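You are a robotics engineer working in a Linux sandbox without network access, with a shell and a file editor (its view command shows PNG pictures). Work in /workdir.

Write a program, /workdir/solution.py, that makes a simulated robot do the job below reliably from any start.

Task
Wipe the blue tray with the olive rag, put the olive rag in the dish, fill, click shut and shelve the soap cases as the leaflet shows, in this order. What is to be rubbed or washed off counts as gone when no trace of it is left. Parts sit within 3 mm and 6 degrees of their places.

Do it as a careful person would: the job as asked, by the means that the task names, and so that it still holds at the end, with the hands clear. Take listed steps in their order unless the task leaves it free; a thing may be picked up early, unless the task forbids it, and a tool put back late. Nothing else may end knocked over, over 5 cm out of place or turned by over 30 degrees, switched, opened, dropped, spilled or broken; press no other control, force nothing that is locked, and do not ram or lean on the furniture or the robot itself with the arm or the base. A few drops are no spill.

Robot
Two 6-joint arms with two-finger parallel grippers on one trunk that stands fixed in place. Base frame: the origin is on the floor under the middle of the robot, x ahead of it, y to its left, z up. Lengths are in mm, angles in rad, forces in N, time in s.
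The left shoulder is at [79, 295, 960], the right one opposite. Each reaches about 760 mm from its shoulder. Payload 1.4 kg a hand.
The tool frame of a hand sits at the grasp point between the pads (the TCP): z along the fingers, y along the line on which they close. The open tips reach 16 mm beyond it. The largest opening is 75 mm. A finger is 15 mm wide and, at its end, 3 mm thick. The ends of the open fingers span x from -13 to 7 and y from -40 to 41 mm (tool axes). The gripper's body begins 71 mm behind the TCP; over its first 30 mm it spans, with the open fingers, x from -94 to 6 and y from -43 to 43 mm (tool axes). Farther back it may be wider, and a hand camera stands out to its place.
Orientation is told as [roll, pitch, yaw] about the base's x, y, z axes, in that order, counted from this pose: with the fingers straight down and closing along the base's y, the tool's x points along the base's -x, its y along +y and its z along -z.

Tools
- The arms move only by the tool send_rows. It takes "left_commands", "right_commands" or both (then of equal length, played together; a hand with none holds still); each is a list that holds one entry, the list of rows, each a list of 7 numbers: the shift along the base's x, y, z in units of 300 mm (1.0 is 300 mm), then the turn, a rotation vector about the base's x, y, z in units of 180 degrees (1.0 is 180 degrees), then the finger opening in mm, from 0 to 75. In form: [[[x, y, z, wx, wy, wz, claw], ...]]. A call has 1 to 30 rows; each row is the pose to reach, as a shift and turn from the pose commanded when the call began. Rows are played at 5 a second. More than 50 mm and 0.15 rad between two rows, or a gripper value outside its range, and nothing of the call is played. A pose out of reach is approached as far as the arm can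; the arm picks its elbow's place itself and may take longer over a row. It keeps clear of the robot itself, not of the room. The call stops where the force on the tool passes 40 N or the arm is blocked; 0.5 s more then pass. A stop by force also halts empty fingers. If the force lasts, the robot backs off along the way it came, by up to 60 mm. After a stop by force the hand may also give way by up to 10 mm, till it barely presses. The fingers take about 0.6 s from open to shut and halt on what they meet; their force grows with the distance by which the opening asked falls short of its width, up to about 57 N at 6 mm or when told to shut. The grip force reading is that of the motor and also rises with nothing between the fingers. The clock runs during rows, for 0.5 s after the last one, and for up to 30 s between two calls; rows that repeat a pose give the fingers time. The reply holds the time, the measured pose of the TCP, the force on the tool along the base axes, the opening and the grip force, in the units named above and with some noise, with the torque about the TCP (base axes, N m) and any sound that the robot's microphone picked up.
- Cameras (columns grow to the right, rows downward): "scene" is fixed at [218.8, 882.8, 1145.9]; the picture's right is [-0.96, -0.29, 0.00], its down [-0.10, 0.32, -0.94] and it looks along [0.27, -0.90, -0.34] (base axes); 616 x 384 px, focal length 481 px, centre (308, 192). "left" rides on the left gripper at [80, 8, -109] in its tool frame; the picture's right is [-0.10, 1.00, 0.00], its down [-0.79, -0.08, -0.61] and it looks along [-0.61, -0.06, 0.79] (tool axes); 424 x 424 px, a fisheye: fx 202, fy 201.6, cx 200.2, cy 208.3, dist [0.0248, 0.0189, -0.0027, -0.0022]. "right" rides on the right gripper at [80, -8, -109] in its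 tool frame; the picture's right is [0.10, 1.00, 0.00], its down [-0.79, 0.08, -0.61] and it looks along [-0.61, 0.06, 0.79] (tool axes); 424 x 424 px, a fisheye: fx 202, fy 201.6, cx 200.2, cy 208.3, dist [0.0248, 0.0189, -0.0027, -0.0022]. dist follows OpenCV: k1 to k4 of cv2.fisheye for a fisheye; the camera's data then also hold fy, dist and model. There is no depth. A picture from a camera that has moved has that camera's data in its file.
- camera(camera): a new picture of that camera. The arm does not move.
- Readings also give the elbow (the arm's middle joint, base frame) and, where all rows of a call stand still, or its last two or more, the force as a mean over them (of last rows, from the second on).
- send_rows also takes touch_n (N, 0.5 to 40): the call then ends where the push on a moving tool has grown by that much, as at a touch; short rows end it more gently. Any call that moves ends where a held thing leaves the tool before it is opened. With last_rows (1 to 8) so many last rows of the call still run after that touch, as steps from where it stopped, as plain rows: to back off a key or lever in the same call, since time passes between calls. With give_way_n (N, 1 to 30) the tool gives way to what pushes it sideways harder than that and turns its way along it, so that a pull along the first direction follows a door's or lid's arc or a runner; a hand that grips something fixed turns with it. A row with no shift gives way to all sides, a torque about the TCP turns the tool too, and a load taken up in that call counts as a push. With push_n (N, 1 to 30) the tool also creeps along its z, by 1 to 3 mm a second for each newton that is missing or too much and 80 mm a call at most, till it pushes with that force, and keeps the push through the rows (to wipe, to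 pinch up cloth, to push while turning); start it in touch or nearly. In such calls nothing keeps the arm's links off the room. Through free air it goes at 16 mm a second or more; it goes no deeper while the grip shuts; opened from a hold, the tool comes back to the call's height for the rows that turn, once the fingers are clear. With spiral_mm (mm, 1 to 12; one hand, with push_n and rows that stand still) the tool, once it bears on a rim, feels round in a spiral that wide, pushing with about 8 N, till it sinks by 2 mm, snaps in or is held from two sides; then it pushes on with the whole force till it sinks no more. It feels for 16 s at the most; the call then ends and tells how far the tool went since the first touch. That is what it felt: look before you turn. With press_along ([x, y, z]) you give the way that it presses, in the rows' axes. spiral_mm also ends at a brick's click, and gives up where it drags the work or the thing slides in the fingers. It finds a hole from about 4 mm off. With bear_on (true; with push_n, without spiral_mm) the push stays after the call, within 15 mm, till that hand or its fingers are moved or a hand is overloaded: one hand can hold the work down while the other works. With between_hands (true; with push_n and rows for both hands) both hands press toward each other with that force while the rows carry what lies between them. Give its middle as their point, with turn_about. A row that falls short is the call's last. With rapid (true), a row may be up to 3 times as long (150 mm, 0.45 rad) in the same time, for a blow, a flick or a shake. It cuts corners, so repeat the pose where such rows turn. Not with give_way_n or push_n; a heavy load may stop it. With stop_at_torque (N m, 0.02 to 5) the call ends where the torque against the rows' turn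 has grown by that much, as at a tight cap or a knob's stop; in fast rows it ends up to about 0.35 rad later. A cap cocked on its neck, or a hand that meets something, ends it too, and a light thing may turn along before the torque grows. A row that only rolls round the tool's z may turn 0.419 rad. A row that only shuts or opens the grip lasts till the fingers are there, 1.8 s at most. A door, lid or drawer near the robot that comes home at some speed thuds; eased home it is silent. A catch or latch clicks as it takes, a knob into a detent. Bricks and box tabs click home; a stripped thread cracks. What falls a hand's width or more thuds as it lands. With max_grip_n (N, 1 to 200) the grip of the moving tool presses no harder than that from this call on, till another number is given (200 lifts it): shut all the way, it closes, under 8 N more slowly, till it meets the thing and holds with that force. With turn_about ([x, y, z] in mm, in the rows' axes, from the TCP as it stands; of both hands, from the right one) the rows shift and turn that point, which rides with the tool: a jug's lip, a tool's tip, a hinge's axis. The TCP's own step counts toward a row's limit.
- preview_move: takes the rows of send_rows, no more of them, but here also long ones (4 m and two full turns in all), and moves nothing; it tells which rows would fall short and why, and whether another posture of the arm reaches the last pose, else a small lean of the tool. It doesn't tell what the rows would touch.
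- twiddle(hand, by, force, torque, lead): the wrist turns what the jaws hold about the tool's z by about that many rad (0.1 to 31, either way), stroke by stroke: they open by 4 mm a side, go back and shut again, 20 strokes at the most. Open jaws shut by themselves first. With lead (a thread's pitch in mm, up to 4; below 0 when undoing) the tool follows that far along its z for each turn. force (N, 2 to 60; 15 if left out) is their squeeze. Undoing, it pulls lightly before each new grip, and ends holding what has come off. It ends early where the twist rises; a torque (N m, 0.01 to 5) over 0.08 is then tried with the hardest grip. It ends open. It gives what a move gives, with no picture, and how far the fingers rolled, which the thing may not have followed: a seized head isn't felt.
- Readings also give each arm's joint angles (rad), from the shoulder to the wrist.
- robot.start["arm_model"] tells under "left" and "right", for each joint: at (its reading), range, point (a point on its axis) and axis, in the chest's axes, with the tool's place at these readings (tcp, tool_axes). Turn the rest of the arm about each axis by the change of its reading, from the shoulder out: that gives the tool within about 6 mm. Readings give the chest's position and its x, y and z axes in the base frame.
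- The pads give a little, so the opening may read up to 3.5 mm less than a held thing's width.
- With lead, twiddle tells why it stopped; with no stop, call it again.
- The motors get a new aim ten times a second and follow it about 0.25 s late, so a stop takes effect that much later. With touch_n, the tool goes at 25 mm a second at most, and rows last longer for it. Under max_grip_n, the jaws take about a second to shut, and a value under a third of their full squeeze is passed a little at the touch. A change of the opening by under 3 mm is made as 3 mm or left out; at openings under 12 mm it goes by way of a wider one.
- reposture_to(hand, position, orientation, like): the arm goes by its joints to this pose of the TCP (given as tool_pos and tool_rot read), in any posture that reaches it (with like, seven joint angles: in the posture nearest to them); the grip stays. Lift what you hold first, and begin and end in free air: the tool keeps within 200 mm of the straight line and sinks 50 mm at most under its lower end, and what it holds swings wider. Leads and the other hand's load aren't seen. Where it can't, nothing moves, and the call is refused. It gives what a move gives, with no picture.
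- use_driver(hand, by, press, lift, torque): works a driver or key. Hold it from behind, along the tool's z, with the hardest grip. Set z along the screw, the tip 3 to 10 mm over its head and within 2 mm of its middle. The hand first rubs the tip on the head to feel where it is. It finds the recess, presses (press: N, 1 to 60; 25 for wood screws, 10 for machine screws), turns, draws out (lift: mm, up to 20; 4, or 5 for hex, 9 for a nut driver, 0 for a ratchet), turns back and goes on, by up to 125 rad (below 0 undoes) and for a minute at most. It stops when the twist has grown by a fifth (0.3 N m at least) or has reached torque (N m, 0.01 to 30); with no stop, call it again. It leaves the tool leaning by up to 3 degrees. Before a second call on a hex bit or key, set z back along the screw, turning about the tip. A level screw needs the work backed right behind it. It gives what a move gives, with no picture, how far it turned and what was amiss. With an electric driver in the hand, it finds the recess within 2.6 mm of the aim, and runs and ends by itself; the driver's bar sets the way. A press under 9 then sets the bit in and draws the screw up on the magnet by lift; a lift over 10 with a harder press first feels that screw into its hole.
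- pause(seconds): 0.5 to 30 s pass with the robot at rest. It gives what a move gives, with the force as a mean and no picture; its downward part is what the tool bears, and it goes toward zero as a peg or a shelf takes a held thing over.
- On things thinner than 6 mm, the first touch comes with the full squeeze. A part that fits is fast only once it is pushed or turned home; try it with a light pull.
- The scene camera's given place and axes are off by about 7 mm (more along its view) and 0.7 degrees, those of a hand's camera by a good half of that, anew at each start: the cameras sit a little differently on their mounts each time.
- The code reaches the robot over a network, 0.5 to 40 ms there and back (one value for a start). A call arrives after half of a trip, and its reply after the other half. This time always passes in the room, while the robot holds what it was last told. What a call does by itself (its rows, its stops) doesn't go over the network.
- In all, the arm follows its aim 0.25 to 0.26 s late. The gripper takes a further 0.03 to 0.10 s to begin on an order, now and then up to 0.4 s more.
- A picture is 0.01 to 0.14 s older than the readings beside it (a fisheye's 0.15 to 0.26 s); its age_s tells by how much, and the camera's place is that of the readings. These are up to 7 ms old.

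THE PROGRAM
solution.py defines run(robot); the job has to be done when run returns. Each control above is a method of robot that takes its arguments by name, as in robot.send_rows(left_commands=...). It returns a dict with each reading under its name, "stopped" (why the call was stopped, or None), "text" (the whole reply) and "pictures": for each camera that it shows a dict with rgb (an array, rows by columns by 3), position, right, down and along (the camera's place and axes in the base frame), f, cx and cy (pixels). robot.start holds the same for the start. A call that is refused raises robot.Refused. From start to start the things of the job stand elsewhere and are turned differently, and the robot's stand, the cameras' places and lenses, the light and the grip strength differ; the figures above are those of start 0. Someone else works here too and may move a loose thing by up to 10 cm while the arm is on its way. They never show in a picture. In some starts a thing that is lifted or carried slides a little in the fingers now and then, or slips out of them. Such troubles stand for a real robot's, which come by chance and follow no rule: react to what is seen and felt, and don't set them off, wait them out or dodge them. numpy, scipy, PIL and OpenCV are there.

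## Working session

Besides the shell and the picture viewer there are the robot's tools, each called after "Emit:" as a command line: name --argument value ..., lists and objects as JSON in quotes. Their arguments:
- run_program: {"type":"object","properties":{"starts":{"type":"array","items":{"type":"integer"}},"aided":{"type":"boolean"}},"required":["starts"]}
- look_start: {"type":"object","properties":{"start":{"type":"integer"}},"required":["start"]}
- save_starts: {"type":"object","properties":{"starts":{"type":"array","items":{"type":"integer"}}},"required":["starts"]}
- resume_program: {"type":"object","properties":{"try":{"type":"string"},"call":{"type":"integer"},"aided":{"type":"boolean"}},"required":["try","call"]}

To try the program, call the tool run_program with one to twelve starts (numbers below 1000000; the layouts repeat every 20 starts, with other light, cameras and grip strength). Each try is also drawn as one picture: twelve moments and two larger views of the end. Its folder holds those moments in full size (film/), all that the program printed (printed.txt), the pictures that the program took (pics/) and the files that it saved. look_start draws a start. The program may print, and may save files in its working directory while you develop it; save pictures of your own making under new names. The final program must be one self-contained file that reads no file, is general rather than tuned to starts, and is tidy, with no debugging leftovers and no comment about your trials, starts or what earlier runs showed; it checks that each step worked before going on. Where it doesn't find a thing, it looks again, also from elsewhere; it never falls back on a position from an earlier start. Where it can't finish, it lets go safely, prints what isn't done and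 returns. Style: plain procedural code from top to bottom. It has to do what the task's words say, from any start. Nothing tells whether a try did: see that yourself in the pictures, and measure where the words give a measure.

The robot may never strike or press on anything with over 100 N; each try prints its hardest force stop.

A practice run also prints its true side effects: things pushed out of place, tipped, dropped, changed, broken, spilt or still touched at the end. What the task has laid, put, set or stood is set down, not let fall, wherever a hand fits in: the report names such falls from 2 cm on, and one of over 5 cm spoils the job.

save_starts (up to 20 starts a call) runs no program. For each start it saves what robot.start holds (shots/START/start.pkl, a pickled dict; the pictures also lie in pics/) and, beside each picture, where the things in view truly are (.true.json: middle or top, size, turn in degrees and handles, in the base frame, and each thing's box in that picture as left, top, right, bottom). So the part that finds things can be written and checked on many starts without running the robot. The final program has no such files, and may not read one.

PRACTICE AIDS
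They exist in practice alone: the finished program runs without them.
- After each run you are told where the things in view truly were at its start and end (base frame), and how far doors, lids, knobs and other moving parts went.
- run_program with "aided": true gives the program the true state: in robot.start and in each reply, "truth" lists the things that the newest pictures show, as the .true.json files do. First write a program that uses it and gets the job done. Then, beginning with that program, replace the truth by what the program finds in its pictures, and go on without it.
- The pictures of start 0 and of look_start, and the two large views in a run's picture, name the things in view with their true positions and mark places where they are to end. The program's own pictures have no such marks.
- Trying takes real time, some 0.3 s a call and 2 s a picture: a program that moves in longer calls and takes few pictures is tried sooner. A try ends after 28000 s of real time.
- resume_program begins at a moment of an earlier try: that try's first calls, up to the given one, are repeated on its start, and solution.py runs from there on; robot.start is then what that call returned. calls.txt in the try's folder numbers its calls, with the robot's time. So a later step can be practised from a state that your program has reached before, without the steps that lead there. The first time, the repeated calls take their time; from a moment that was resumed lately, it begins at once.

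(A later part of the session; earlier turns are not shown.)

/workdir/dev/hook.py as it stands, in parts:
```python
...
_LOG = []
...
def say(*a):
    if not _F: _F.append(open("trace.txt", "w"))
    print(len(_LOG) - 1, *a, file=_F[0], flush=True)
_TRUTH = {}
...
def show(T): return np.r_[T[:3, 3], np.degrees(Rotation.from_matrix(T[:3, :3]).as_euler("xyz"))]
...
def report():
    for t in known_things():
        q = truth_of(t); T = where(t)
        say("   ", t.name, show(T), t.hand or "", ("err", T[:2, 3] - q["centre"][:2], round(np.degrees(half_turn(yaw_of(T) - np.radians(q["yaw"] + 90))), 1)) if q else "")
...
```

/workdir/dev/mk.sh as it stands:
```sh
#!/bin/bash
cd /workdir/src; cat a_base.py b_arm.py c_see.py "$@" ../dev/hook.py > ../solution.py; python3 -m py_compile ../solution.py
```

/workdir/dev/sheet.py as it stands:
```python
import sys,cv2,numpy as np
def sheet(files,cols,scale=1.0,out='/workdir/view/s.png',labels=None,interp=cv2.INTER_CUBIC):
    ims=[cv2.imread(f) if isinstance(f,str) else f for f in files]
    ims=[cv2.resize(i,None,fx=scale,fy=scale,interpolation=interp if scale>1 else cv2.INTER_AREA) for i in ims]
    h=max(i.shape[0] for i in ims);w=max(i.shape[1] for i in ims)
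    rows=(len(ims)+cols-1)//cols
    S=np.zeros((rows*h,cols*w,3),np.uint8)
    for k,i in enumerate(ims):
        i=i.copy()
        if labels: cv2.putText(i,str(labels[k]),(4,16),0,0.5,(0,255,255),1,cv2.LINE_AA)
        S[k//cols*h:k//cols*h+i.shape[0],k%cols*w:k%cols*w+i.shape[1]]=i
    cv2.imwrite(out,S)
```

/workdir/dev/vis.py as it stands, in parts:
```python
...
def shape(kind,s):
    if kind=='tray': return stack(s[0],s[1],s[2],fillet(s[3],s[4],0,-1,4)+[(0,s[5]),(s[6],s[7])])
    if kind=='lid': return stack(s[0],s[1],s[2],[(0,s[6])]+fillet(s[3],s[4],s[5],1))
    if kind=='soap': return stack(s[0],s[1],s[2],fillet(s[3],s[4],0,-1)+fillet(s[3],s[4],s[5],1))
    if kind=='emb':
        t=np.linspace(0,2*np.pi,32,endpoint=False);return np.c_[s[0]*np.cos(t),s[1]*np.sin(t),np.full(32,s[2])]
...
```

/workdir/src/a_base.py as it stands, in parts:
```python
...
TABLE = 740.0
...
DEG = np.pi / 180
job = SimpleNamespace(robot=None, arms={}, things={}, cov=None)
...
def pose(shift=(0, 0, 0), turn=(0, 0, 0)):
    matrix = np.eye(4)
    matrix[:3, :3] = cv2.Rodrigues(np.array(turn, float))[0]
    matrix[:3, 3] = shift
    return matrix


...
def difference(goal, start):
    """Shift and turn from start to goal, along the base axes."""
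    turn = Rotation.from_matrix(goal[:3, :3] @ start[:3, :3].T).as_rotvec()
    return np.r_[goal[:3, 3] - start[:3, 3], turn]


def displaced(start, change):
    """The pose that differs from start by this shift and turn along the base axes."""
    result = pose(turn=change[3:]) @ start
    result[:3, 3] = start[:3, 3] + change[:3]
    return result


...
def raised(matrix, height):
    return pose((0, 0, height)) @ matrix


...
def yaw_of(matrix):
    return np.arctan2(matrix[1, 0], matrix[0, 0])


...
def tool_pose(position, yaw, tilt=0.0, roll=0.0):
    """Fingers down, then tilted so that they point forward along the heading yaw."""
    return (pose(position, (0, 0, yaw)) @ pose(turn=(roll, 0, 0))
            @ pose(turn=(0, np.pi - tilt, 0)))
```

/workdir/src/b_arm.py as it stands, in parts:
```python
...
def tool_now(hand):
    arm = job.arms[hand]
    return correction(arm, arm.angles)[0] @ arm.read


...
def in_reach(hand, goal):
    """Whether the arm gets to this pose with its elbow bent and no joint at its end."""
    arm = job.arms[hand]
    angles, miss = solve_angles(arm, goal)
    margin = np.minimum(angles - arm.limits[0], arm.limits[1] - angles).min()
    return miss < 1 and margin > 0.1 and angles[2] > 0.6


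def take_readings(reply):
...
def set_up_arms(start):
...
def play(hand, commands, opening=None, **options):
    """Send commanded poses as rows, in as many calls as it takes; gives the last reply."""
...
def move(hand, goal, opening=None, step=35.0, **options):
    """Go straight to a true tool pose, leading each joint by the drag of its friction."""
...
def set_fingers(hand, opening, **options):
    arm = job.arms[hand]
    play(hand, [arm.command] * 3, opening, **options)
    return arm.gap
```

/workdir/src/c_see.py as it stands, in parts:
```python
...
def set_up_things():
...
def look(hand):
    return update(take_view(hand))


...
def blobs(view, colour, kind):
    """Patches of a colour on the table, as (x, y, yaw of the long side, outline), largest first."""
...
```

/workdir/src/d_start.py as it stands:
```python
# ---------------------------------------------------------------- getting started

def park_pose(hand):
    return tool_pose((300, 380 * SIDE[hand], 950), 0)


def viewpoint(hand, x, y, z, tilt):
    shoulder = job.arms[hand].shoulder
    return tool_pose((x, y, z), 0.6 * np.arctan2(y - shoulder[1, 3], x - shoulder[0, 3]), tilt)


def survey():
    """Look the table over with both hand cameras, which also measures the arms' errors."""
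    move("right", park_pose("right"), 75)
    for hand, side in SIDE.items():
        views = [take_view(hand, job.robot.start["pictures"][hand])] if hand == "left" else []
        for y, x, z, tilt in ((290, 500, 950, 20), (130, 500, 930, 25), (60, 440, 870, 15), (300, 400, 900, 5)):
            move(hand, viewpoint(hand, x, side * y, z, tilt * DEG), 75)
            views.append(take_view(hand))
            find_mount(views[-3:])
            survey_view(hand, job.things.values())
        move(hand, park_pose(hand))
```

```bash
cd /workdir; python3 -c "
import sys; sys.path.insert(0,'dev')
from sheet import sheet
import glob
f=sorted(glob.glob('runs/005_start5/ov*.jpg'))[:9]
sheet(f,3,0.62)
"; cat shots/5/pics/*scene.true.json | head -60
```

```text
{"time_s": 0.0, "things": [{"name": "olive rag", "centre": [471.0, 307.0, 745.0], "corners": [[546.0, 374.0, 742.0], [433.0, 391.0, 742.0], [404.0, 240.0, 749.0], [521.0, 228.0, 745.0]], "top_z": 761.0, "own_corners": [[546.0, 374.0, 742.0], [521.0, 228.0, 745.0], [487.0, 227.0, 741.0], [531.0, 365.0, 756.0]], "lies_open": 0.54, "box": [219, 266, 315, 304]}, {"name": "blue tray", "centre": [468.0, -78.0, 748.0], "size": [56.0, 88.0, 16.0], "yaw": -127.0, "tilt": 0, "foot_top_z": [740.0, 756.0], "box": [335, 225, 365, 240]}, {"name": "dish", "top": [689.0, 274.0, 744.0], "size": [194.0, 164.0], "yaw": -109.0}, {"name": "white guest soap", "centre": [509.0, -308.0, 750.0], "size": [38.0, 64.0, 21.0], "yaw": -93.0, "tilt": 0, "foot_top_z": [740.0, 761.0], "box": [358, 205, 380, 216]}, {"name": "pink tray", "centre": [474.0, 30.0, 748.0], "size": [56.0, 88.0, 16.0], "yaw": -87.0, "tilt": 0, "foot_top_z": [740.0, 756.0], "box": [310, 236, 349, 251]}, {"name": "yellow guest soap", "centre": [582.0, -417.0, 750.0], "size": [38.0,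 64.0, 21.0], "yaw": -119.0, "tilt": 0, "foot_top_z": [740.0, 761.0], "box": [351, 196, 370, 206]}, {"name": "green tray", "centre": [429.0, 175.0, 748.0], "size": [56.0, 88.0, 16.0], "yaw": -69.0, "tilt": 0, "foot_top_z": [740.0, 756.0], "box": [297, 257, 339, 273]}, {"name": "purple guest soap", "centre": [677.0, -375.0, 750.0], "size": [38.0, 64.0, 21.0], "yaw": -67.0, "tilt": 0, "foot_top_z": [740.0, 761.0], "box": [319, 196, 339, 203]}, {"name": "patterned lid", "centre": [394.0, -182.0, 752.0], "size": [56.0, 88.0, 24.0], "yaw": -116.0, "tilt": 0, "foot_top_z": [740.0, 764.0], "box": [375, 217, 408, 234]}, {"name": "patterned lid", "centre": [483.0, -399.0, 752.0], "size": [56.0, 88.0, 24.0], "yaw": -91.0, "tilt": 0, "foot_top_z": [740.0, 764.0], "box": [373, 199, 403, 212]}, {"name": "patterned lid", "centre": [474.0, -480.0, 752.0], "size": [56.0, 88.0, 24.0], "yaw": -98.0, "tilt": 0, "foot_top_z": [740.0, 764.0], "box": [385, 194, 414, 207]}]}
```

View /workdir/view/s.png

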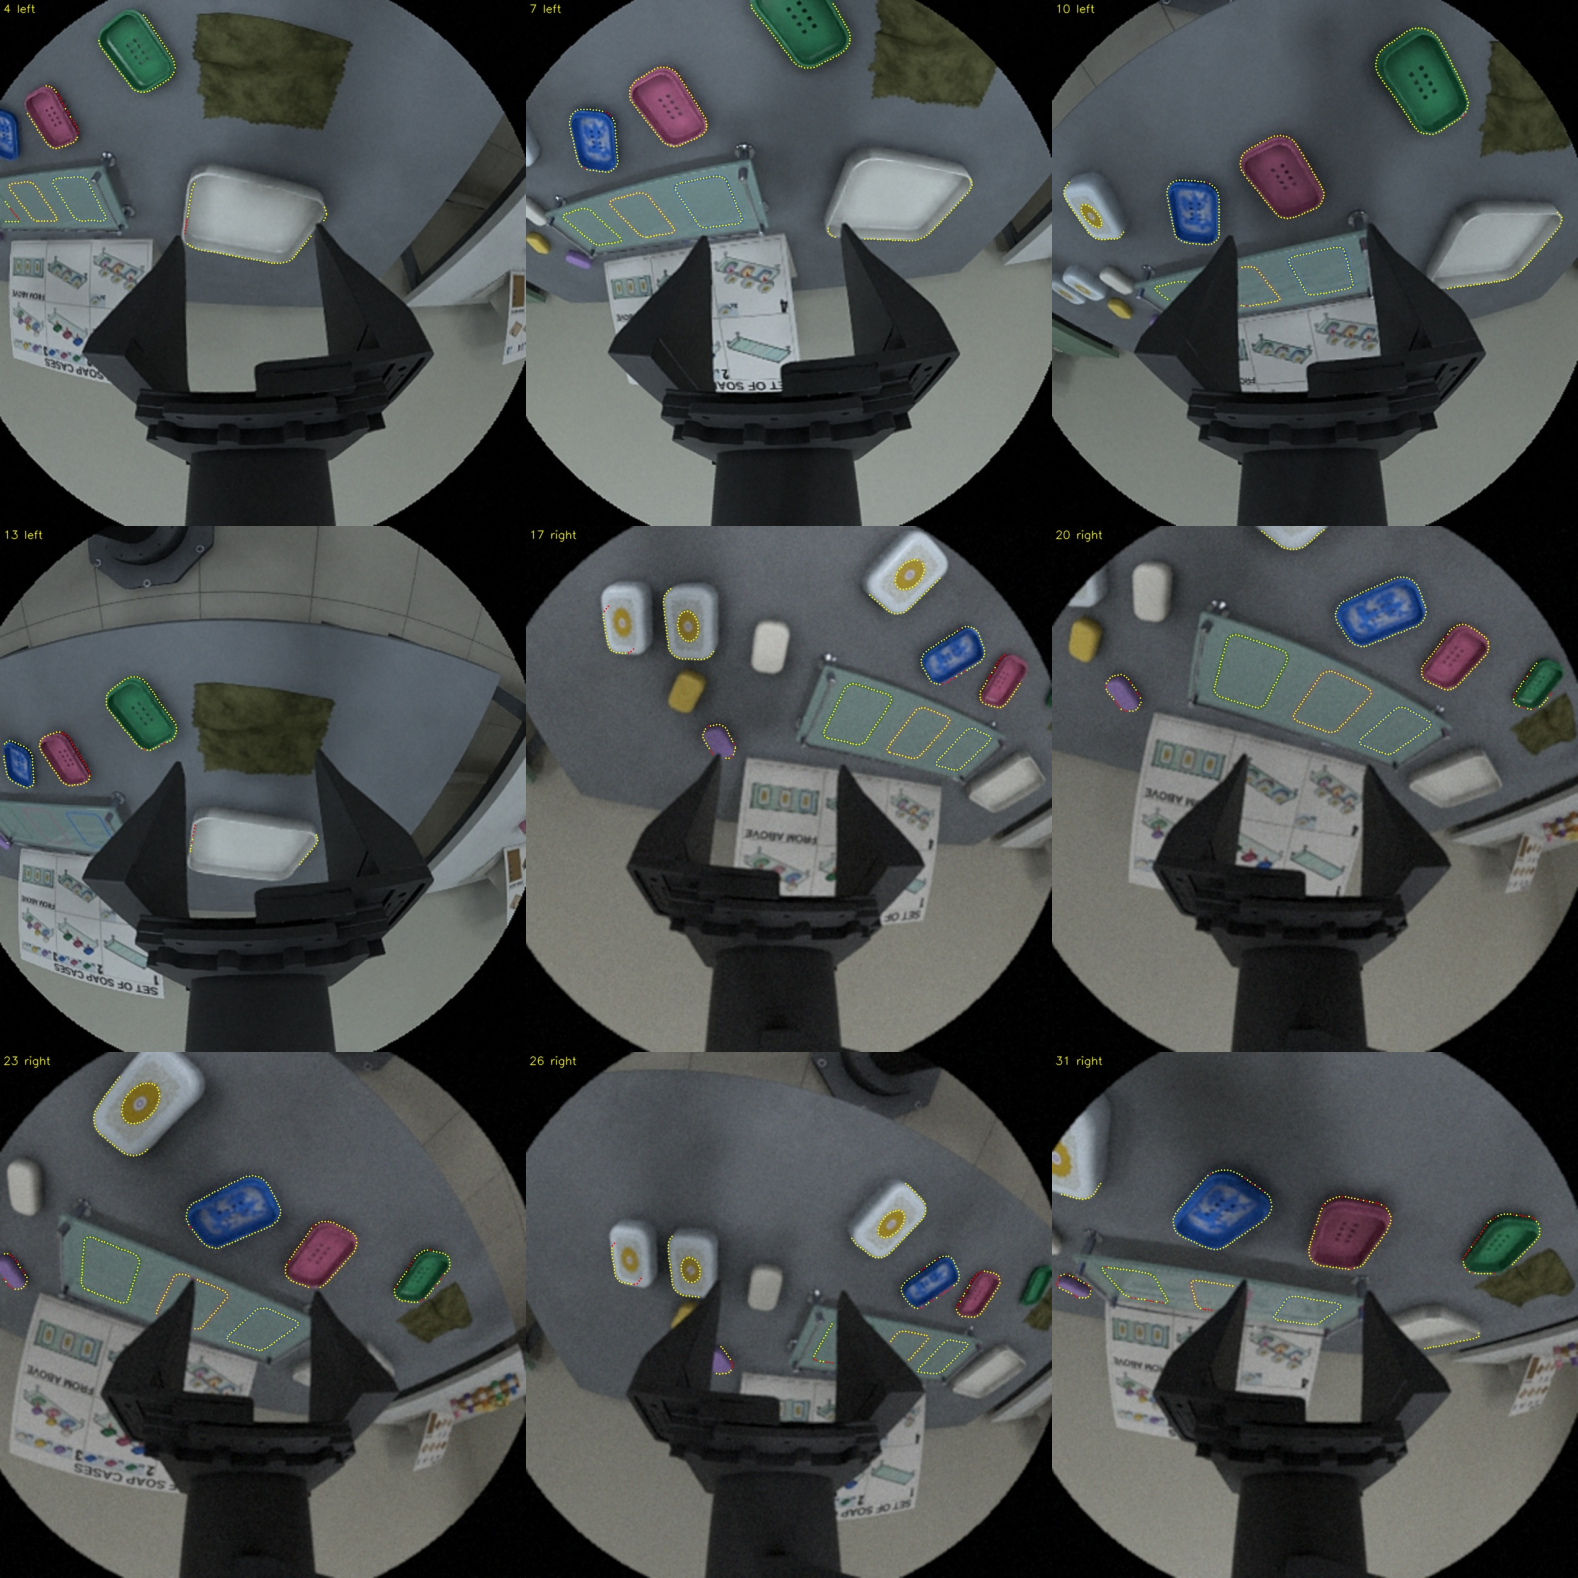

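```bash
cd /workdir; cat > dev/x2.py <<'EOF'
def snap(*cams):
    for c in cams: job.robot.camera(camera=c)
def state(tag, hand):
    a = job.arms[hand]
    say(tag, hand, "tool", show(tool_now(hand) @ pose(turn=(0, np.pi, 0))), "cmd-read", difference(a.command, a.read) * [1, 1, 1, 57, 57, 57], "F", a.force, "gap", a.gap)
def run(robot):
    job.robot = robot
    set_up_things(); set_up_arms(robot.start)
    survey(); report()
    move("left", viewpoint("left", 450, 320, 900, 0.2))
    view = look("left")
    x, y, yaw, outline = blobs(view, "olive", "rag")[0]
    say("rag", x, y, yaw)
    goal = tool_pose((x, y, TABLE + 16 + 25), 0)
    move("left", raised(goal, 40), 45); move("left", goal); state("above", "left"); snap("left")
    a = job.arms["left"]
    play("left", [a.command] * 8, push_n=5); state("pushed", "left"); snap("left", "scene")
    play("left", [a.command] * 6, 0, push_n=5); state("shut", "left"); snap("left")
    move("left", raised(goal, 60)); state("lift", "left"); snap("left", "scene")
    move("left", raised(goal, 180)); state("lift", "left"); snap("left", "scene")
    T = job.things["blue tray"].pose
    move("right", tool_pose((400, T[1, 3] - 230, 860), 1.2, 0.8)); look("right")
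    T = job.things["blue tray"].pose
    goal = tool_pose(raised(T, 16 + 25)[:3, 3], yaw_of(T), 0.1)
    move("left", raised(goal, 160)); snap("left", "scene", "right")
    move("left", raised(goal, 60), step=15); snap("left", "right")
    move("left", goal, step=15); state("over tray", "left"); snap("left", "scene", "right")
    play("left", [a.command] * 8, push_n=5); state("pushed", "left"); snap("left", "right")
    base = a.read
    for k in range(2):
        rows = [displaced(base, np.r_[T[:3, :3] @ [u, 0, 0], 0, 0, 0]) for u in (8, 16, 24, 24, 16, 8, 0, -8, -16, -24, -24, -16, -8, 0)]
        play("left", rows, push_n=5); state("wiped", "left"); snap("right")
    move("left", raised(goal, 160), step=15); snap("left", "scene", "right"); report()
EOF
dev/mk.sh d_start.py ../dev/x2.py
```

```text
(no output)
```

Emit:
run_program --starts '[5]' --aided true

```text
start 5: the program ran to its end; ended at 75 s after 67 calls; force stops 0; side effects: olive rag is still touched; picture: runs/006_start5/film.png
truly, at the start (base frame, mm): olive rag middle [471.0, 307.0, 745.0], its own corners [[546.0, 374.0, 742.0], [521.0, 228.0, 745.0], [487.0, 227.0, 741.0], [531.0, 365.0, 756.0]], 54% lying open; blue tray middle [468.0, -78.0, 748.0], turned -127.0 degrees; dish top [689.0, 274.0, 744.0], turned -109.0 degrees; white guest soap middle [509.0, -308.0, 750.0], turned -93.0 degrees; pink tray middle [474.0, 30.0, 748.0], turned -87.0 degrees; yellow guest soap middle [582.0, -417.0, 750.0], turned -119.0 degrees; green tray middle [429.0, 175.0, 748.0], turned -69.0 degrees; purple guest soap middle [677.0, -375.0, 750.0], turned -67.0 degrees; patterned lid middle [394.0, -182.0, 752.0], turned -116.0 degrees; patterned lid middle [483.0, -399.0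, 752.0], turned -91.0 degrees; patterned lid middle [474.0, -480.0, 752.0], turned -98.0 degrees
truly, at the end (base frame, mm): olive rag middle [464.0, 53.0, 892.0], its own corners [[535.0, 40.0, 858.0], [500.0, 8.0, 870.0], [476.0, 27.0, 864.0], [528.0, 59.0, 882.0]], 24% lying open; blue tray middle [468.0, -79.0, 748.0], turned -126.0 degrees; dish top [689.0, 274.0, 744.0], turned -109.0 degrees; white guest soap middle [509.0, -308.0, 750.0], turned -93.0 degrees; pink tray middle [476.0, -6.0, 748.0], turned -79.0 degrees; yellow guest soap middle [582.0, -417.0, 750.0], turned -119.0 degrees; green tray middle [379.0, 246.0, 748.0], turned -11.0 degrees; purple guest soap middle [677.0, -375.0, 750.0], turned -67.0 degrees; patterned lid middle [394.0, -182.0, 752.0], turned -116.0 degrees; patterned lid middle [483.0, -399.0, 752.0], turned -91.0 degrees; patterned lid middle [474.0, -480.0, 752.0], turned -98.0 degrees; enamel dish middle [689.0, 274.0, 754.0], turned -109.0 degrees; leaflet middle [827.0, -126.0, 873.0], turned -93.0 degrees
```

```bash
cd /workdir; sed -n '22,60p' runs/006_start5/trace.txt; ls runs/006_start5/pics | tr '\n' ' '; python3 -c "
import sys; sys.path.insert(0,'dev')
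from sheet import sheet
import glob,os
f=sorted(glob.glob('runs/006_start5/pics/*.png'))
f=[x for x in f if int(os.path.basename(x)[:3])>8]
print(len(f))
sheet(f[-24:],5,0.62,labels=[os.path.basename(x) for x in f[-24:]])
"
```

```text
29 look left shelf:1.00 greent:1.00 pinktr:0.69 dish:1.00
29 rag 466.423095703125 310.1153869628906 1.373400829427406
31 above left tool [466.8 310.1 782.4  -0.1  -0.2  -0. ] cmd-read [-3.5  0.6 -7.1  0.2  0.9  0.1] F [0.5 1.3 1. ] gap 45.1
33 pushed left tool [467.3 310.6 758.7  -0.1  -0.3  -0. ] cmd-read [-4.5  0.  16.5  0.3  1.   0.1] F [0.1 0.6 2.5] gap 45.1
36 shut left tool [467.5 311.4 757.9  -0.   -0.   -0. ] cmd-read [-4.6 -0.8 17.3  0.1  0.8  0.1] F [-2.  -1.   6.6] gap 7.0
38 lift left tool [465.7 311.3 804.1   0.    0.2  -0.1] cmd-read [ 2.2 -1.8 42.7 -0.  -0.8  0.1] F [-0.1 -0.2 -0.9] gap 7.0
41 lift left tool [466.2 311.  926.   -0.    0.2  -0.2] cmd-read [-0.5 -1.5 33.2  0.   0.3  0.2] F [-2.2  0.4 -1.1] gap 7.0
45 look right lid2:1.00 lid1:0.96 bluetr:0.88 pinktr:0.68 shelf:0.00
46    REPLY send_rows None ['left hand out of reach, approached as far as the arm can: row 8 (row 8: joint 4 at its end (1 is at the shoulder); short by 31.0 mm and 0.052 rad)']
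53 over tray left tool [464.2  60.7 759.1   0.3  -4.7 -24.5] cmd-read [  -7.3 -139.5   21.9   -0.5   -0.6  -12.9] F [-2.3  3.1  4.4] gap 5.4
57 pushed left tool [464.3  60.7 758.6   0.3  -4.6 -24.5] cmd-read [  -7.4 -139.5   22.4   -0.6   -0.7  -12.9] F [-2.8  3.2  6.1] gap 5.4
60 wiped left tool [477.4 179.7 758.1  -2.6  -6.9 -12.1] cmd-read [ -14.2 -122.5    2.2    3.2    1.2  -12. ] F [-2.4  0.7  7.2] gap 5.4
62 wiped left tool [472.4 184.9 758.3  -1.5  -5.7 -12.2] cmd-read [  -9.1 -127.8    2.1    1.7    0.4  -12. ] F [-2.3  1.6  6.8] gap 5.4
64    REPLY send_rows None ['left hand out of reach, approached as far as the arm can: row 24 (row 24: joint 4 at its end (1 is at the shoulder); short by 5.0 mm and 0.0 rad)']
67     shelf [583.  -80.  740.   -0.   -0.   -6.7]  
67     dish [683.9 277.9 740.   -0.   -0.   70.9]  ('err', array([-5.1,  3.9]), np.float64(89.9))
67     blue tray [462.  -74.6 740.   -0.    0.  -37.1]  ('err', array([-6. ,  4.4]), np.float64(-1.1))
67     white soap [ 476.6 -490.4  740.     0.    -0.    -7.6]  ('err', array([ -32.4, -182.4]), np.float64(-4.6))
67     lid 1 [ 386.3 -179.4  740.    -0.    -0.   -25.9]  ('err', array([-7.7,  2.6]), np.float64(0.1))
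67     pink tray [467.9  33.5 740.   -0.    0.    3. ]  ('err', array([-8.1, 39.5]), np.float64(-8.0))
67     lid 2 [ 474.8 -396.6  740.    -0.    -0.    -1.8]  ('err', array([-8.2,  2.4]), np.float64(-0.8))
67     green tray [423.1 179.6 740.    0.    0.   20.4]  ('err', array([ 44.1, -66.4]), np.float64(-58.6))
67     purple soap [ 669.6 -374.2  740.     0.     0.    20.8]  ('err', array([-7.4,  0.8]), np.float64(-2.2))
67 cpu 8.364505806
000_left.json 000_left.png 000_right.json 000_right.png 000_scene.json 000_scene.png 003_left.json 003_left.png 004_left.json 004_left.png 007_left.json 007_left.png 008_left.json 008_left.png 010_left.json 010_left.png 011_left.json 011_left.png 014_left.json 014_left.png 015_left.json 015_left.png 018_right.json 018_right.png 019_right.json 019_right.png 022_right.json 022_right.png 023_right.json 023_right.png 025_right.json 025_right.png 026_right.json 026_right.png 029_right.json 029_right.png 030_right.json 030_right.png 033_left.json 033_left.png 037_left.json 037_left.png 039_left.json 039_left.png 040_scene.json 040_scene.png 043_left.json 043_left.png 045_left.json 045_left.png 046_scene.json 046_scene.png 048_left.json 048_left.png 049_scene.json 049_scene.png 051_right.json 051_right.png 054_left.json 054_left.png 055_scene.json 055_scene.png 056_right.json 056_right.png 058_left.json 058_left.png 059_right.json 059_right.png 062_left.json 062_left.png 063_scene.json 063_scene.png 064_right.json 064_right.png 066_left.json 066_left.png 067_right.json 067_right.png 070_right.json 070_right.png 072_right.json 072_right.png 075_left.json 075_left.png 076_scene.json 076_scene.png 077_right.json 077_right.png 37
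```

View /workdir/view/s.png

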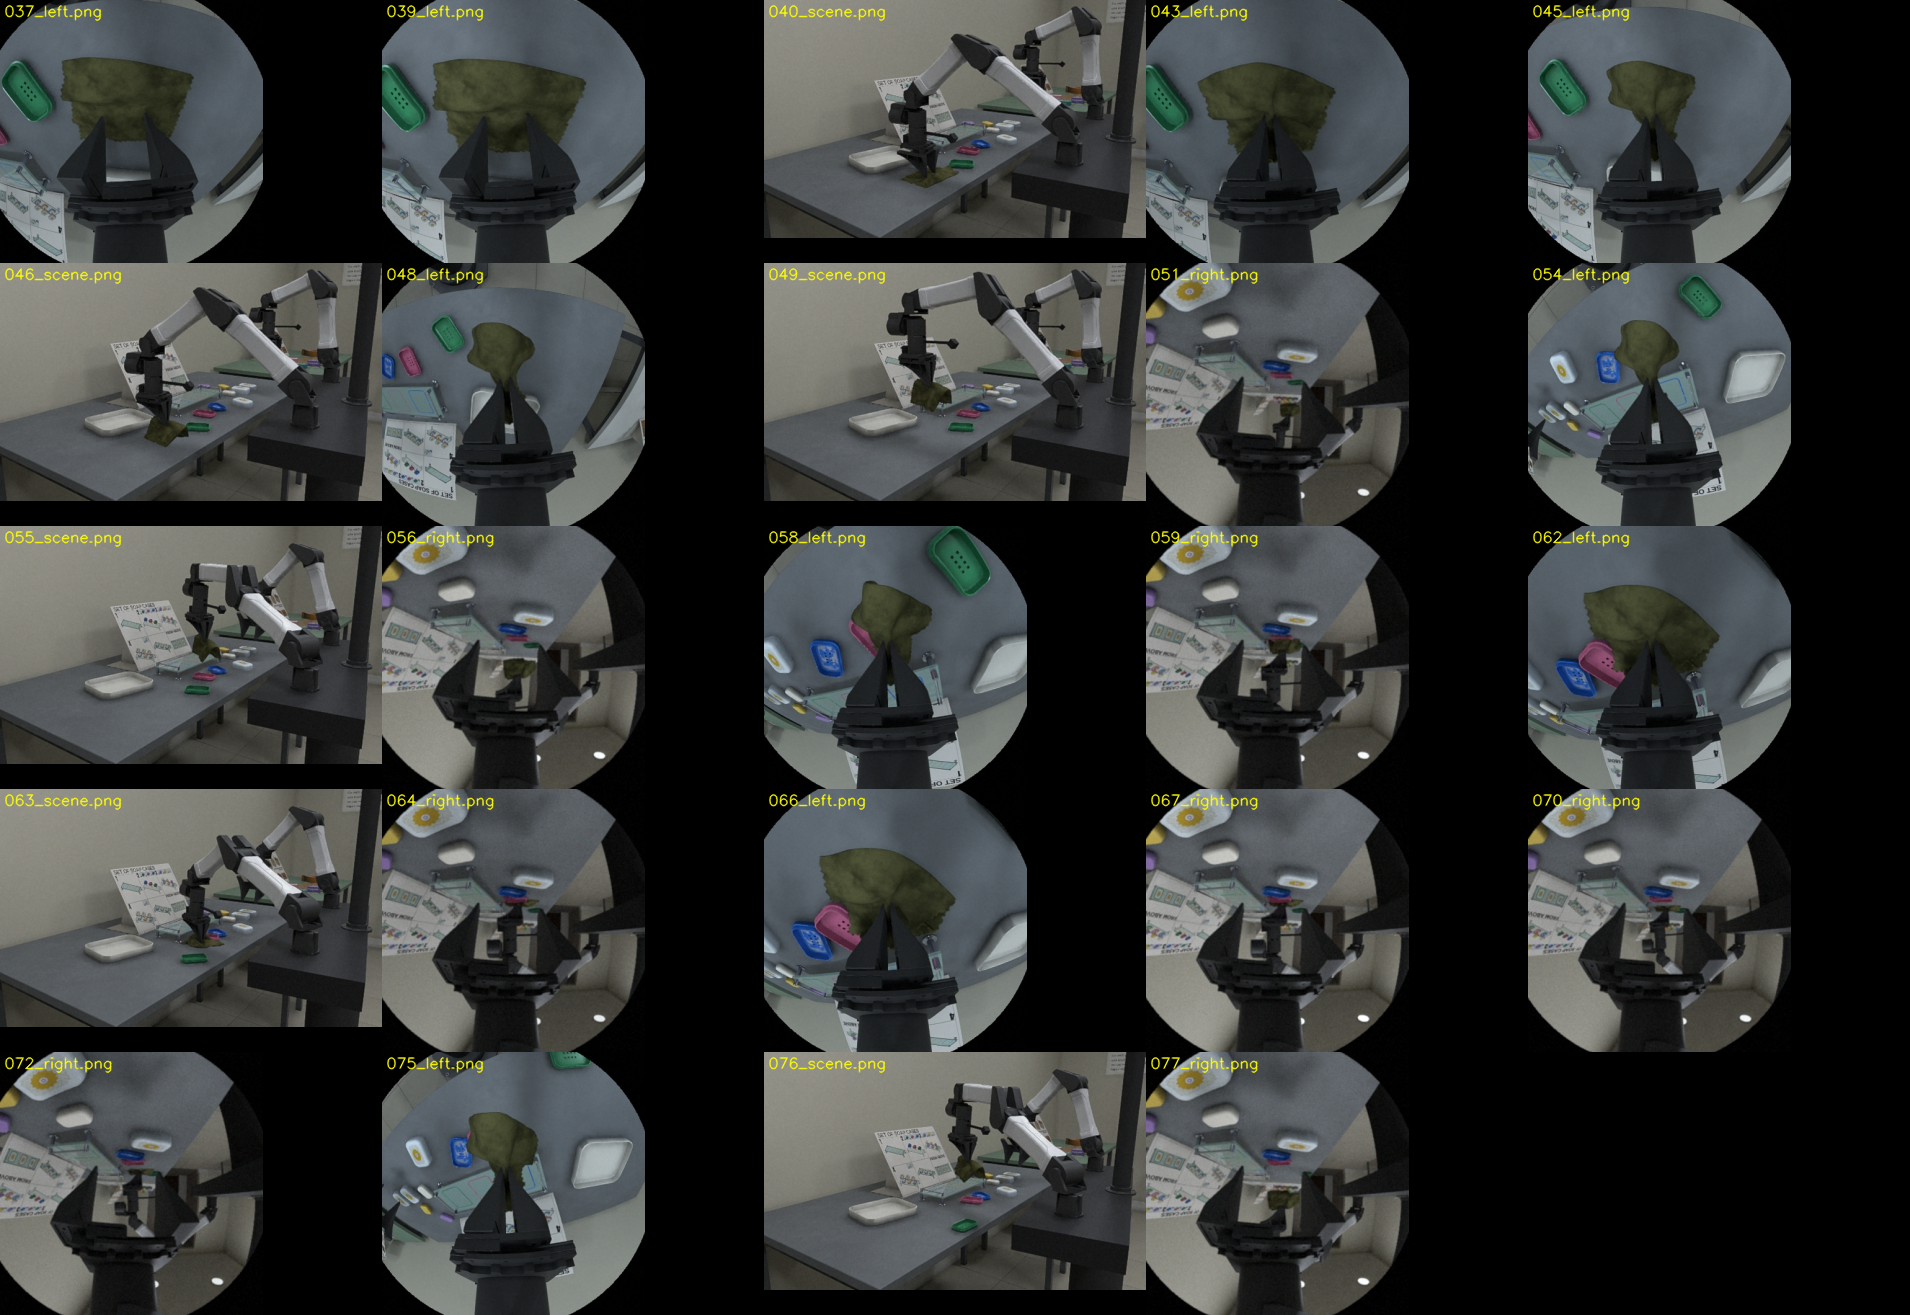

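```bash
cd /workdir; python3 - <<'EOF'
import pickle
L=pickle.load(open('runs/006_start5/log.pkl','rb'))
print(L[33][2]['text']); print(L[33][2].keys()); print(L[46][2]['text'][:400])
EOF
python3 - <<'EOF'
import re
p='/workdir/src/b_arm.py'
s=open(p).read()
s+='''

def take_up_slack(hand):
    """In free air, command the pose that the arm is read at, so that the command is known again."""
    arm = job.arms[hand]
    turn = Rotation.from_matrix((arm.read @ pose(turn=(0, np.pi, 0)))[:3, :3]).as_euler("xyz")
    arm.command = arm.read
    take_readings(job.robot.reposture_to(hand=hand, position=arm.read[:3, 3].tolist(), orientation=turn.tolist(),
                                         like=np.insert(arm.angles, 2, 0).tolist()))
'''
open(p,'w').write(s)
EOF
cat > dev/util.py <<'EOF'
def snap(*cams):
    for c in cams: job.robot.camera(camera=c)
def state(tag, hand):
    a = job.arms[hand]
    say(tag, hand, "t", _LOG[-1][2].get("time_s"), "tool", show(tool_now(hand) @ pose(turn=(0, np.pi, 0))), "cmd-read", difference(a.command, a.read) * [1, 1, 1, 57, 57, 57], "F", a.force, "gap", a.gap)
EOF
cat > dev/x2.py <<'EOF'
def run(robot):
    job.robot = robot
    set_up_things(); set_up_arms(robot.start)
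    survey()
    move("left", viewpoint("left", 450, 320, 900, 0.2))
    view = look("left")
    x, y, yaw, outline = blobs(view, "olive", "rag")[0]
    goal = tool_pose((x, y, TABLE + 16 + 25), 0)
    move("left", raised(goal, 40), 45); move("left", goal); state("above", "left")
    a = job.arms["left"]
    play("left", [raised(a.command, -10 * k) for k in (1, 2, 3, 4, 4, 4)]); state("pushed", "left")
    set_fingers("left", 0); state("shut", "left")
    move("left", raised(goal, 140)); state("lift", "left")
    take_up_slack("left"); state("synced", "left")
    move("left", raised(goal, 120)); state("down", "left")
    T = job.things["blue tray"].pose
    move("right", tool_pose((400, T[1, 3] - 200, 900), 1.2, 0.3)); look("right")
    T = job.things["blue tray"].pose
    for tilt in np.arange(0, 50, 5) * DEG:
        goal = tool_pose(raised(T, 25)[:3, 3], yaw_of(T), tilt) @ pose((0, 0, -16))
        if in_reach("left", raised(goal, 100)) and in_reach("left", goal @ pose((-30, 0, 0))): break
    say("tilt", tilt)
    move("left", raised(goal, 100)); snap("left", "right")
    move("left", raised(goal, 30), step=15); snap("left", "right")
    move("left", goal, step=15); state("over tray", "left"); snap("left", "scene", "right")
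    play("left", [raised(a.command, -10 * k) for k in (1, 2, 3, 3.5, 3.5, 3.5)]); state("pushed", "left"); snap("left", "right")
    base = a.command
    for us in ((8, 16, 24, 30, 30), (24, 16, 8, 0, -8, -16, -24, -30, -30), (-16, 0, 16, 30, 30), (16, 0, -16, -30, -30, -16, 0, 0)):
        rows = [displaced(base, np.r_[T[:3, :3] @ [u, 0, 0], 0, 0, 0]) for u in us]
        play("left", rows); state("wiped", "left"); snap("right"); say([t["centre"] for t in _TRUTH["now"] if t["name"] == "blue tray"])
    move("left", raised(goal, 100), step=15); snap("left", "scene", "right")
    move("left", tool_pose((450, 300, 900), 0))
    move("right", tool_pose((T[0, 3] + 20, T[1, 3], 830), 0.5, 0.4)); snap("right")
EOF
dev/mk.sh d_start.py ../dev/util.py ../dev/x2.py
cat > dev/pics.py <<'EOF'
import sys,glob,os,cv2
sys.path.insert(0,'/workdir/dev')
from sheet import sheet
d=sys.argv[1]; n0=int(sys.argv[2]); cols=int(sys.argv[3]) if len(sys.argv)>3 else 4; sc=float(sys.argv[4]) if len(sys.argv)>4 else 0.9
f=sorted(glob.glob(f'/workdir/runs/{d}*/pics/*.png'))
f=f[n0:] if len(sys.argv)<6 else f[n0:int(sys.argv[5])]
ims=[cv2.imread(x) for x in f]
ims=[i[:, 96:520] if i.shape[1]>500 else i for i in ims]
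sheet(ims,cols,sc,labels=[os.path.basename(x)[:-4] for x in f])
EOF
```

```text
time_s: 36.7
left_tool_pos: [475.9, 304.7, 759.6]
left_tool_rot: [0.05, -0.037, -0.065]
left_contact_force: [0.1, 0.6, 2.5]
left_mean force: [-0.38, -0.27, 1.55]
left_torque: [-0.02, 0.0, 0.03]
left_finger_gap: 45.1
left_finger_force: 0.1
left_joint angles: [0.014, 0.911, 0.0, 1.398, 0.794, 1.62, -0.051]
left_elbow: [288.9, 296.9, 1122.0]
right_tool_pos: [306.4, -387.5, 948.8]
right_tool_rot: [-0.006, -0.045, 0.007]
right_contact_force: [1.0, 0.2, 0.7]
right_mean force: [1.73, 0.09, 0.17]
right_torque: [0.01, -0.05, 0.0]
right_finger_gap: 74.9
right_finger_force: 0.0
right_joint angles: [-0.297, 0.084, 0.0, 1.855, 1.157, 1.562, -0.304]
right_elbow: [99.9, -311.9, 1223.0]
left joints allow a turn about the tool's z of: [2.094, -2.094]
chest position: [0.0, -0.1, 960.0]
chest axes: [[1.0, 0.0, 0.0], [0.0, 1.0, 0.0], [0.0, 0.0, 1.0]]
dict_keys(['stopped', 'text', 'time_s', 'left_tool_pos', 'left_tool_rot', 'left_contact_force', 'left_mean force', 'left_torque', 'left_finger_gap', 'left_finger_force', 'left_joint angles', 'left_elbow', 'right_tool_pos', 'right_tool_rot', 'right_contact_force', 'right_mean force', 'right_torque', 'right_finger_gap', 'right_finger_force', 'right_joint angles', 'right_elbow', "left joints allow a turn about the tool's z of", 'chest position', 'chest axes', 'truth', 'pictures'])
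time_s: 53.4
left_tool_pos: [465.2, 41.2, 909.7]
left_tool_rot: [0.042, -0.117, -0.496]
left_contact_force: [-2.6, 1.8, 0.1]
left_torque: [0.01, -0.01, -0.01]
left_finger_gap: 5.4
left_finger_force: 9.4
left_joint angles: [0.578, 1.11, 0.0, 0.394, 1.522, 1.621, 0.082]
left_elbow: [275.0, 159.9, 1077.0]
left hand out of reach, approached as far as the arm can: row 8 (row 8: joint 4 at its end (1 is
```

Emit:
run_program --starts '[5]' --aided true

```text
start 5: the program ran to its end; ended at 76 s after 66 calls; force stops 0; side effects: olive rag is still touched; picture: runs/007_start5/film.png
truly, at the start (base frame, mm): olive rag middle [471.0, 307.0, 745.0], its own corners [[546.0, 374.0, 742.0], [521.0, 228.0, 745.0], [487.0, 227.0, 741.0], [531.0, 365.0, 756.0]], 54% lying open; blue tray middle [468.0, -78.0, 748.0], turned -127.0 degrees; dish top [689.0, 274.0, 744.0], turned -109.0 degrees; white guest soap middle [509.0, -308.0, 750.0], turned -93.0 degrees; pink tray middle [474.0, 30.0, 748.0], turned -87.0 degrees; yellow guest soap middle [582.0, -417.0, 750.0], turned -119.0 degrees; green tray middle [429.0, 175.0, 748.0], turned -69.0 degrees; purple guest soap middle [677.0, -375.0, 750.0], turned -67.0 degrees; patterned lid middle [394.0, -182.0, 752.0], turned -116.0 degrees; patterned lid middle [483.0, -399.0, 752.0], turned -91.0 degrees; patterned lid middle [474.0, -480.0, 752.0], turned -98.0 degrees
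truly, at the end (base frame, mm): olive rag middle [457.0, 295.0, 869.0], its own corners [[533.0, 298.0, 838.0], [504.0, 268.0, 839.0], [474.0, 257.0, 847.0], [511.0, 315.0, 863.0]], 26% lying open; blue tray middle [480.0, -88.0, 748.0], turned -124.0 degrees; dish top [689.0, 274.0, 744.0], turned -109.0 degrees; white guest soap middle [509.0, -308.0, 750.0], turned -93.0 degrees; pink tray middle [474.0, 30.0, 748.0], turned -87.0 degrees; yellow guest soap middle [582.0, -417.0, 750.0], turned -119.0 degrees; green tray middle [429.0, 175.0, 748.0], turned -69.0 degrees; purple guest soap middle [677.0, -375.0, 750.0], turned -67.0 degrees; patterned lid middle [394.0, -182.0, 752.0], turned -116.0 degrees; patterned lid middle [483.0, -399.0, 752.0], turned -91.0 degrees; patterned lid middle [474.0, -480.0, 752.0], turned -98.0 degrees; enamel dish middle [689.0, 274.0, 754.0], turned -109.0 degrees; leaflet middle [827.0, -126.0, 873.0], turned -93.0 degrees
```

```bash
cd /workdir; sed -n '13,60p' runs/007_start5/trace.txt; python3 dev/pics.py 007 -19 5 0.8
```

```text
29 look left shelf:1.00 greent:0.99 pinktr:0.72 dish:1.00
31 above left t 35.2 tool [466.8 308.2 781.9  -0.1  -0.2   0.1] cmd-read [-3.  -0.1 -6.6  0.3  0.9 -0. ] F [0.2 1.3 0.8] gap 45.1
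32 pushed left t 36.9 tool [467.1 307.1 757.5  -0.1  -0.1   0. ] cmd-read [ -3.7   0.9 -22.2   0.3   0.9  -0. ] F [-0.9 -0.1  8.1] gap 45.1
33 shut left t 42.8 tool [467.3 307.5 757.6  -0.1  -0.1   0. ] cmd-read [ -3.9   0.5 -22.3   0.3   0.9  -0. ] F [-1.2  0.3  9.4] gap 7.4
34 lift left t 45.0 tool [464.7 307.3 919.6  -0.1   0.1  -0.1] cmd-read [ 2.4 -0.   1.6  0.2  0.   0.1] F [-2.5 -0.8 -1.5] gap 7.0
35 synced left t 45.7 tool [464.9 307.3 919.7  -0.1   0.1  -0.1] cmd-read [-0.2  0.  -0.1  0.   0.1  0. ] F [ 0.2 -0.3  0.1] gap 7.0
36 down left t 46.9 tool [468.2 307.3 902.1  -0.1  -0.2   0. ] cmd-read [-2.4  0.7 -6.7  0.2  0.9  0.1] F [ 0.1 -0.8  0.8] gap 7.0
38 look right shelf:0.86 lid2:1.00 lid1:1.00 purple:0.73 bluetr:0.80 pinktr:0.81
38 tilt 0.4363323129985824
45 over tray left t 58.0 tool [456.5 -72.5 781.6  -0.1 -25.2 -36.5] cmd-read [-2.3  1.6 -9.5  0.7  0.6 -0.8] F [-1.4  0.9  1. ] gap 4.5
49 pushed left t 59.8 tool [462.7 -78.5 763.9  -0.3 -27.3 -36.4] cmd-read [ -8.5   8.  -27.3   2.2   2.2  -0.9] F [-1.7  1.8  4.1] gap 4.5
52 wiped left t 61.4 tool [488.6 -99.9 763.   -0.4 -28.1 -36.5] cmd-read [-10.2  11.6 -27.8   2.8   2.8  -0.7] F [-4.5  2.4  3.9] gap 4.5
53 [[486.0, -95.0, 748.0]]
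54 wiped left t 63.7 tool [454.4 -73.1 764.3  -0.9 -31.1 -36.5] cmd-read [-24.1  20.8 -27.7   4.9   4.9  -0.5] F [ 4.6 -3.9  3.8] gap 4.5
55 [[482.0, -91.0, 748.0]]
56 wiped left t 65.3 tool [487.  -98.4 763.   -0.3 -27.9 -36.7] cmd-read [ -8.7  10.  -27.7   2.6   2.7  -0.6] F [-3.1  1.9  4.4] gap 4.5
57 [[486.0, -95.0, 748.0]]
58 wiped left t 67.4 tool [465.5 -81.1 763.7  -0.4 -28.3 -36.7] cmd-read [-11.3  10.7 -27.3   2.8   2.9  -0.6] F [-2.6  3.3  4.5] gap 4.5
59 [[480.0, -89.0, 748.0]]
66 cpu 8.343021991
```

View /workdir/view/s.png

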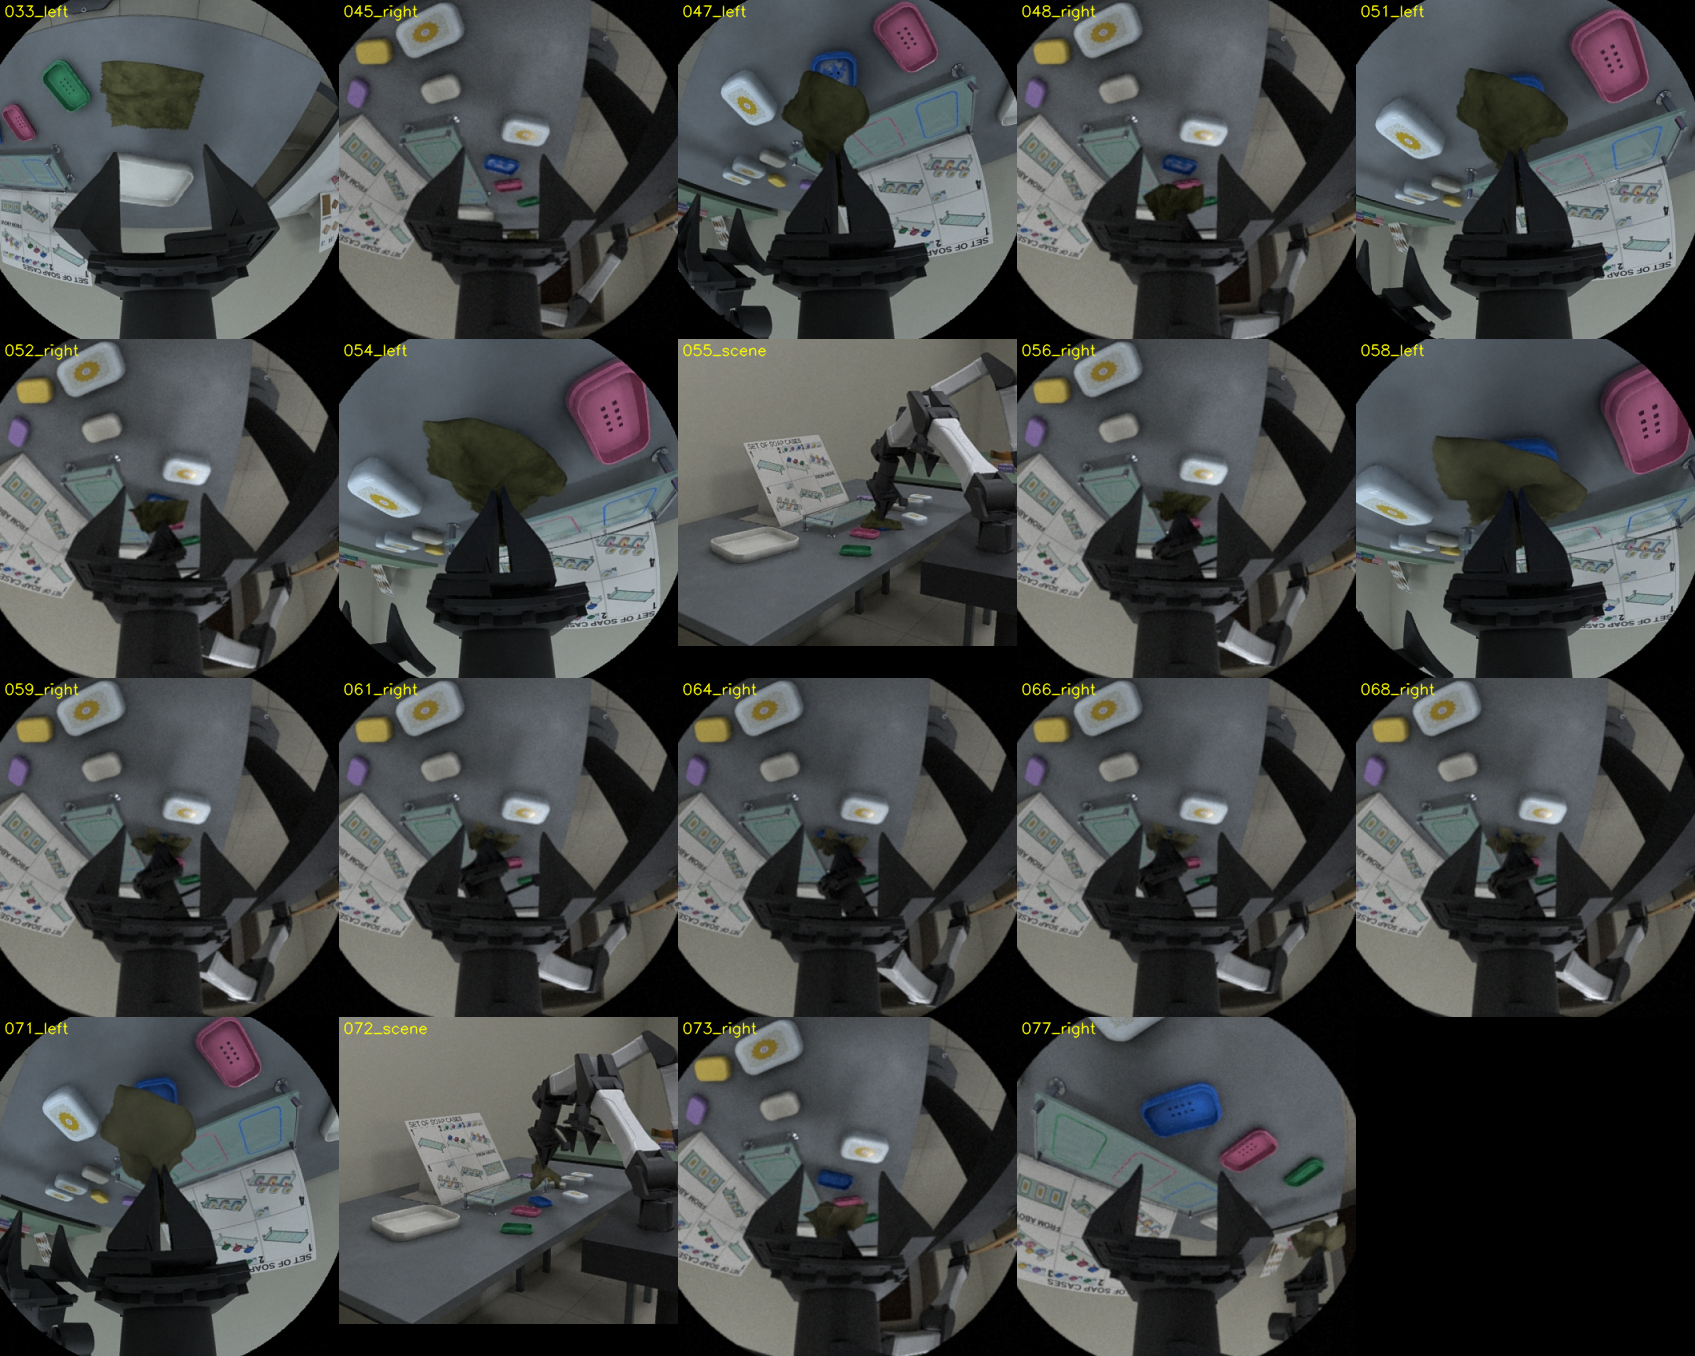

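```bash
cd /workdir; python3 - <<'EOF'
import sys,cv2,numpy as np
sys.path.insert(0,'dev')
from sheet import sheet
a=cv2.imread('runs/007_start5/pics/077_right.png')[85:185,145:270]
b=cv2.imread('runs/005_start5/pics/'+sorted(f for f in __import__('os').listdir('runs/005_start5/pics') if f.endswith('right.png'))[-3])
g=lambda i:np.uint8(np.clip(i*1.6,0,255))
sheet([g(a),g(b[90:190,110:235])],2,6)
EOF
```

```text
(no output)
```

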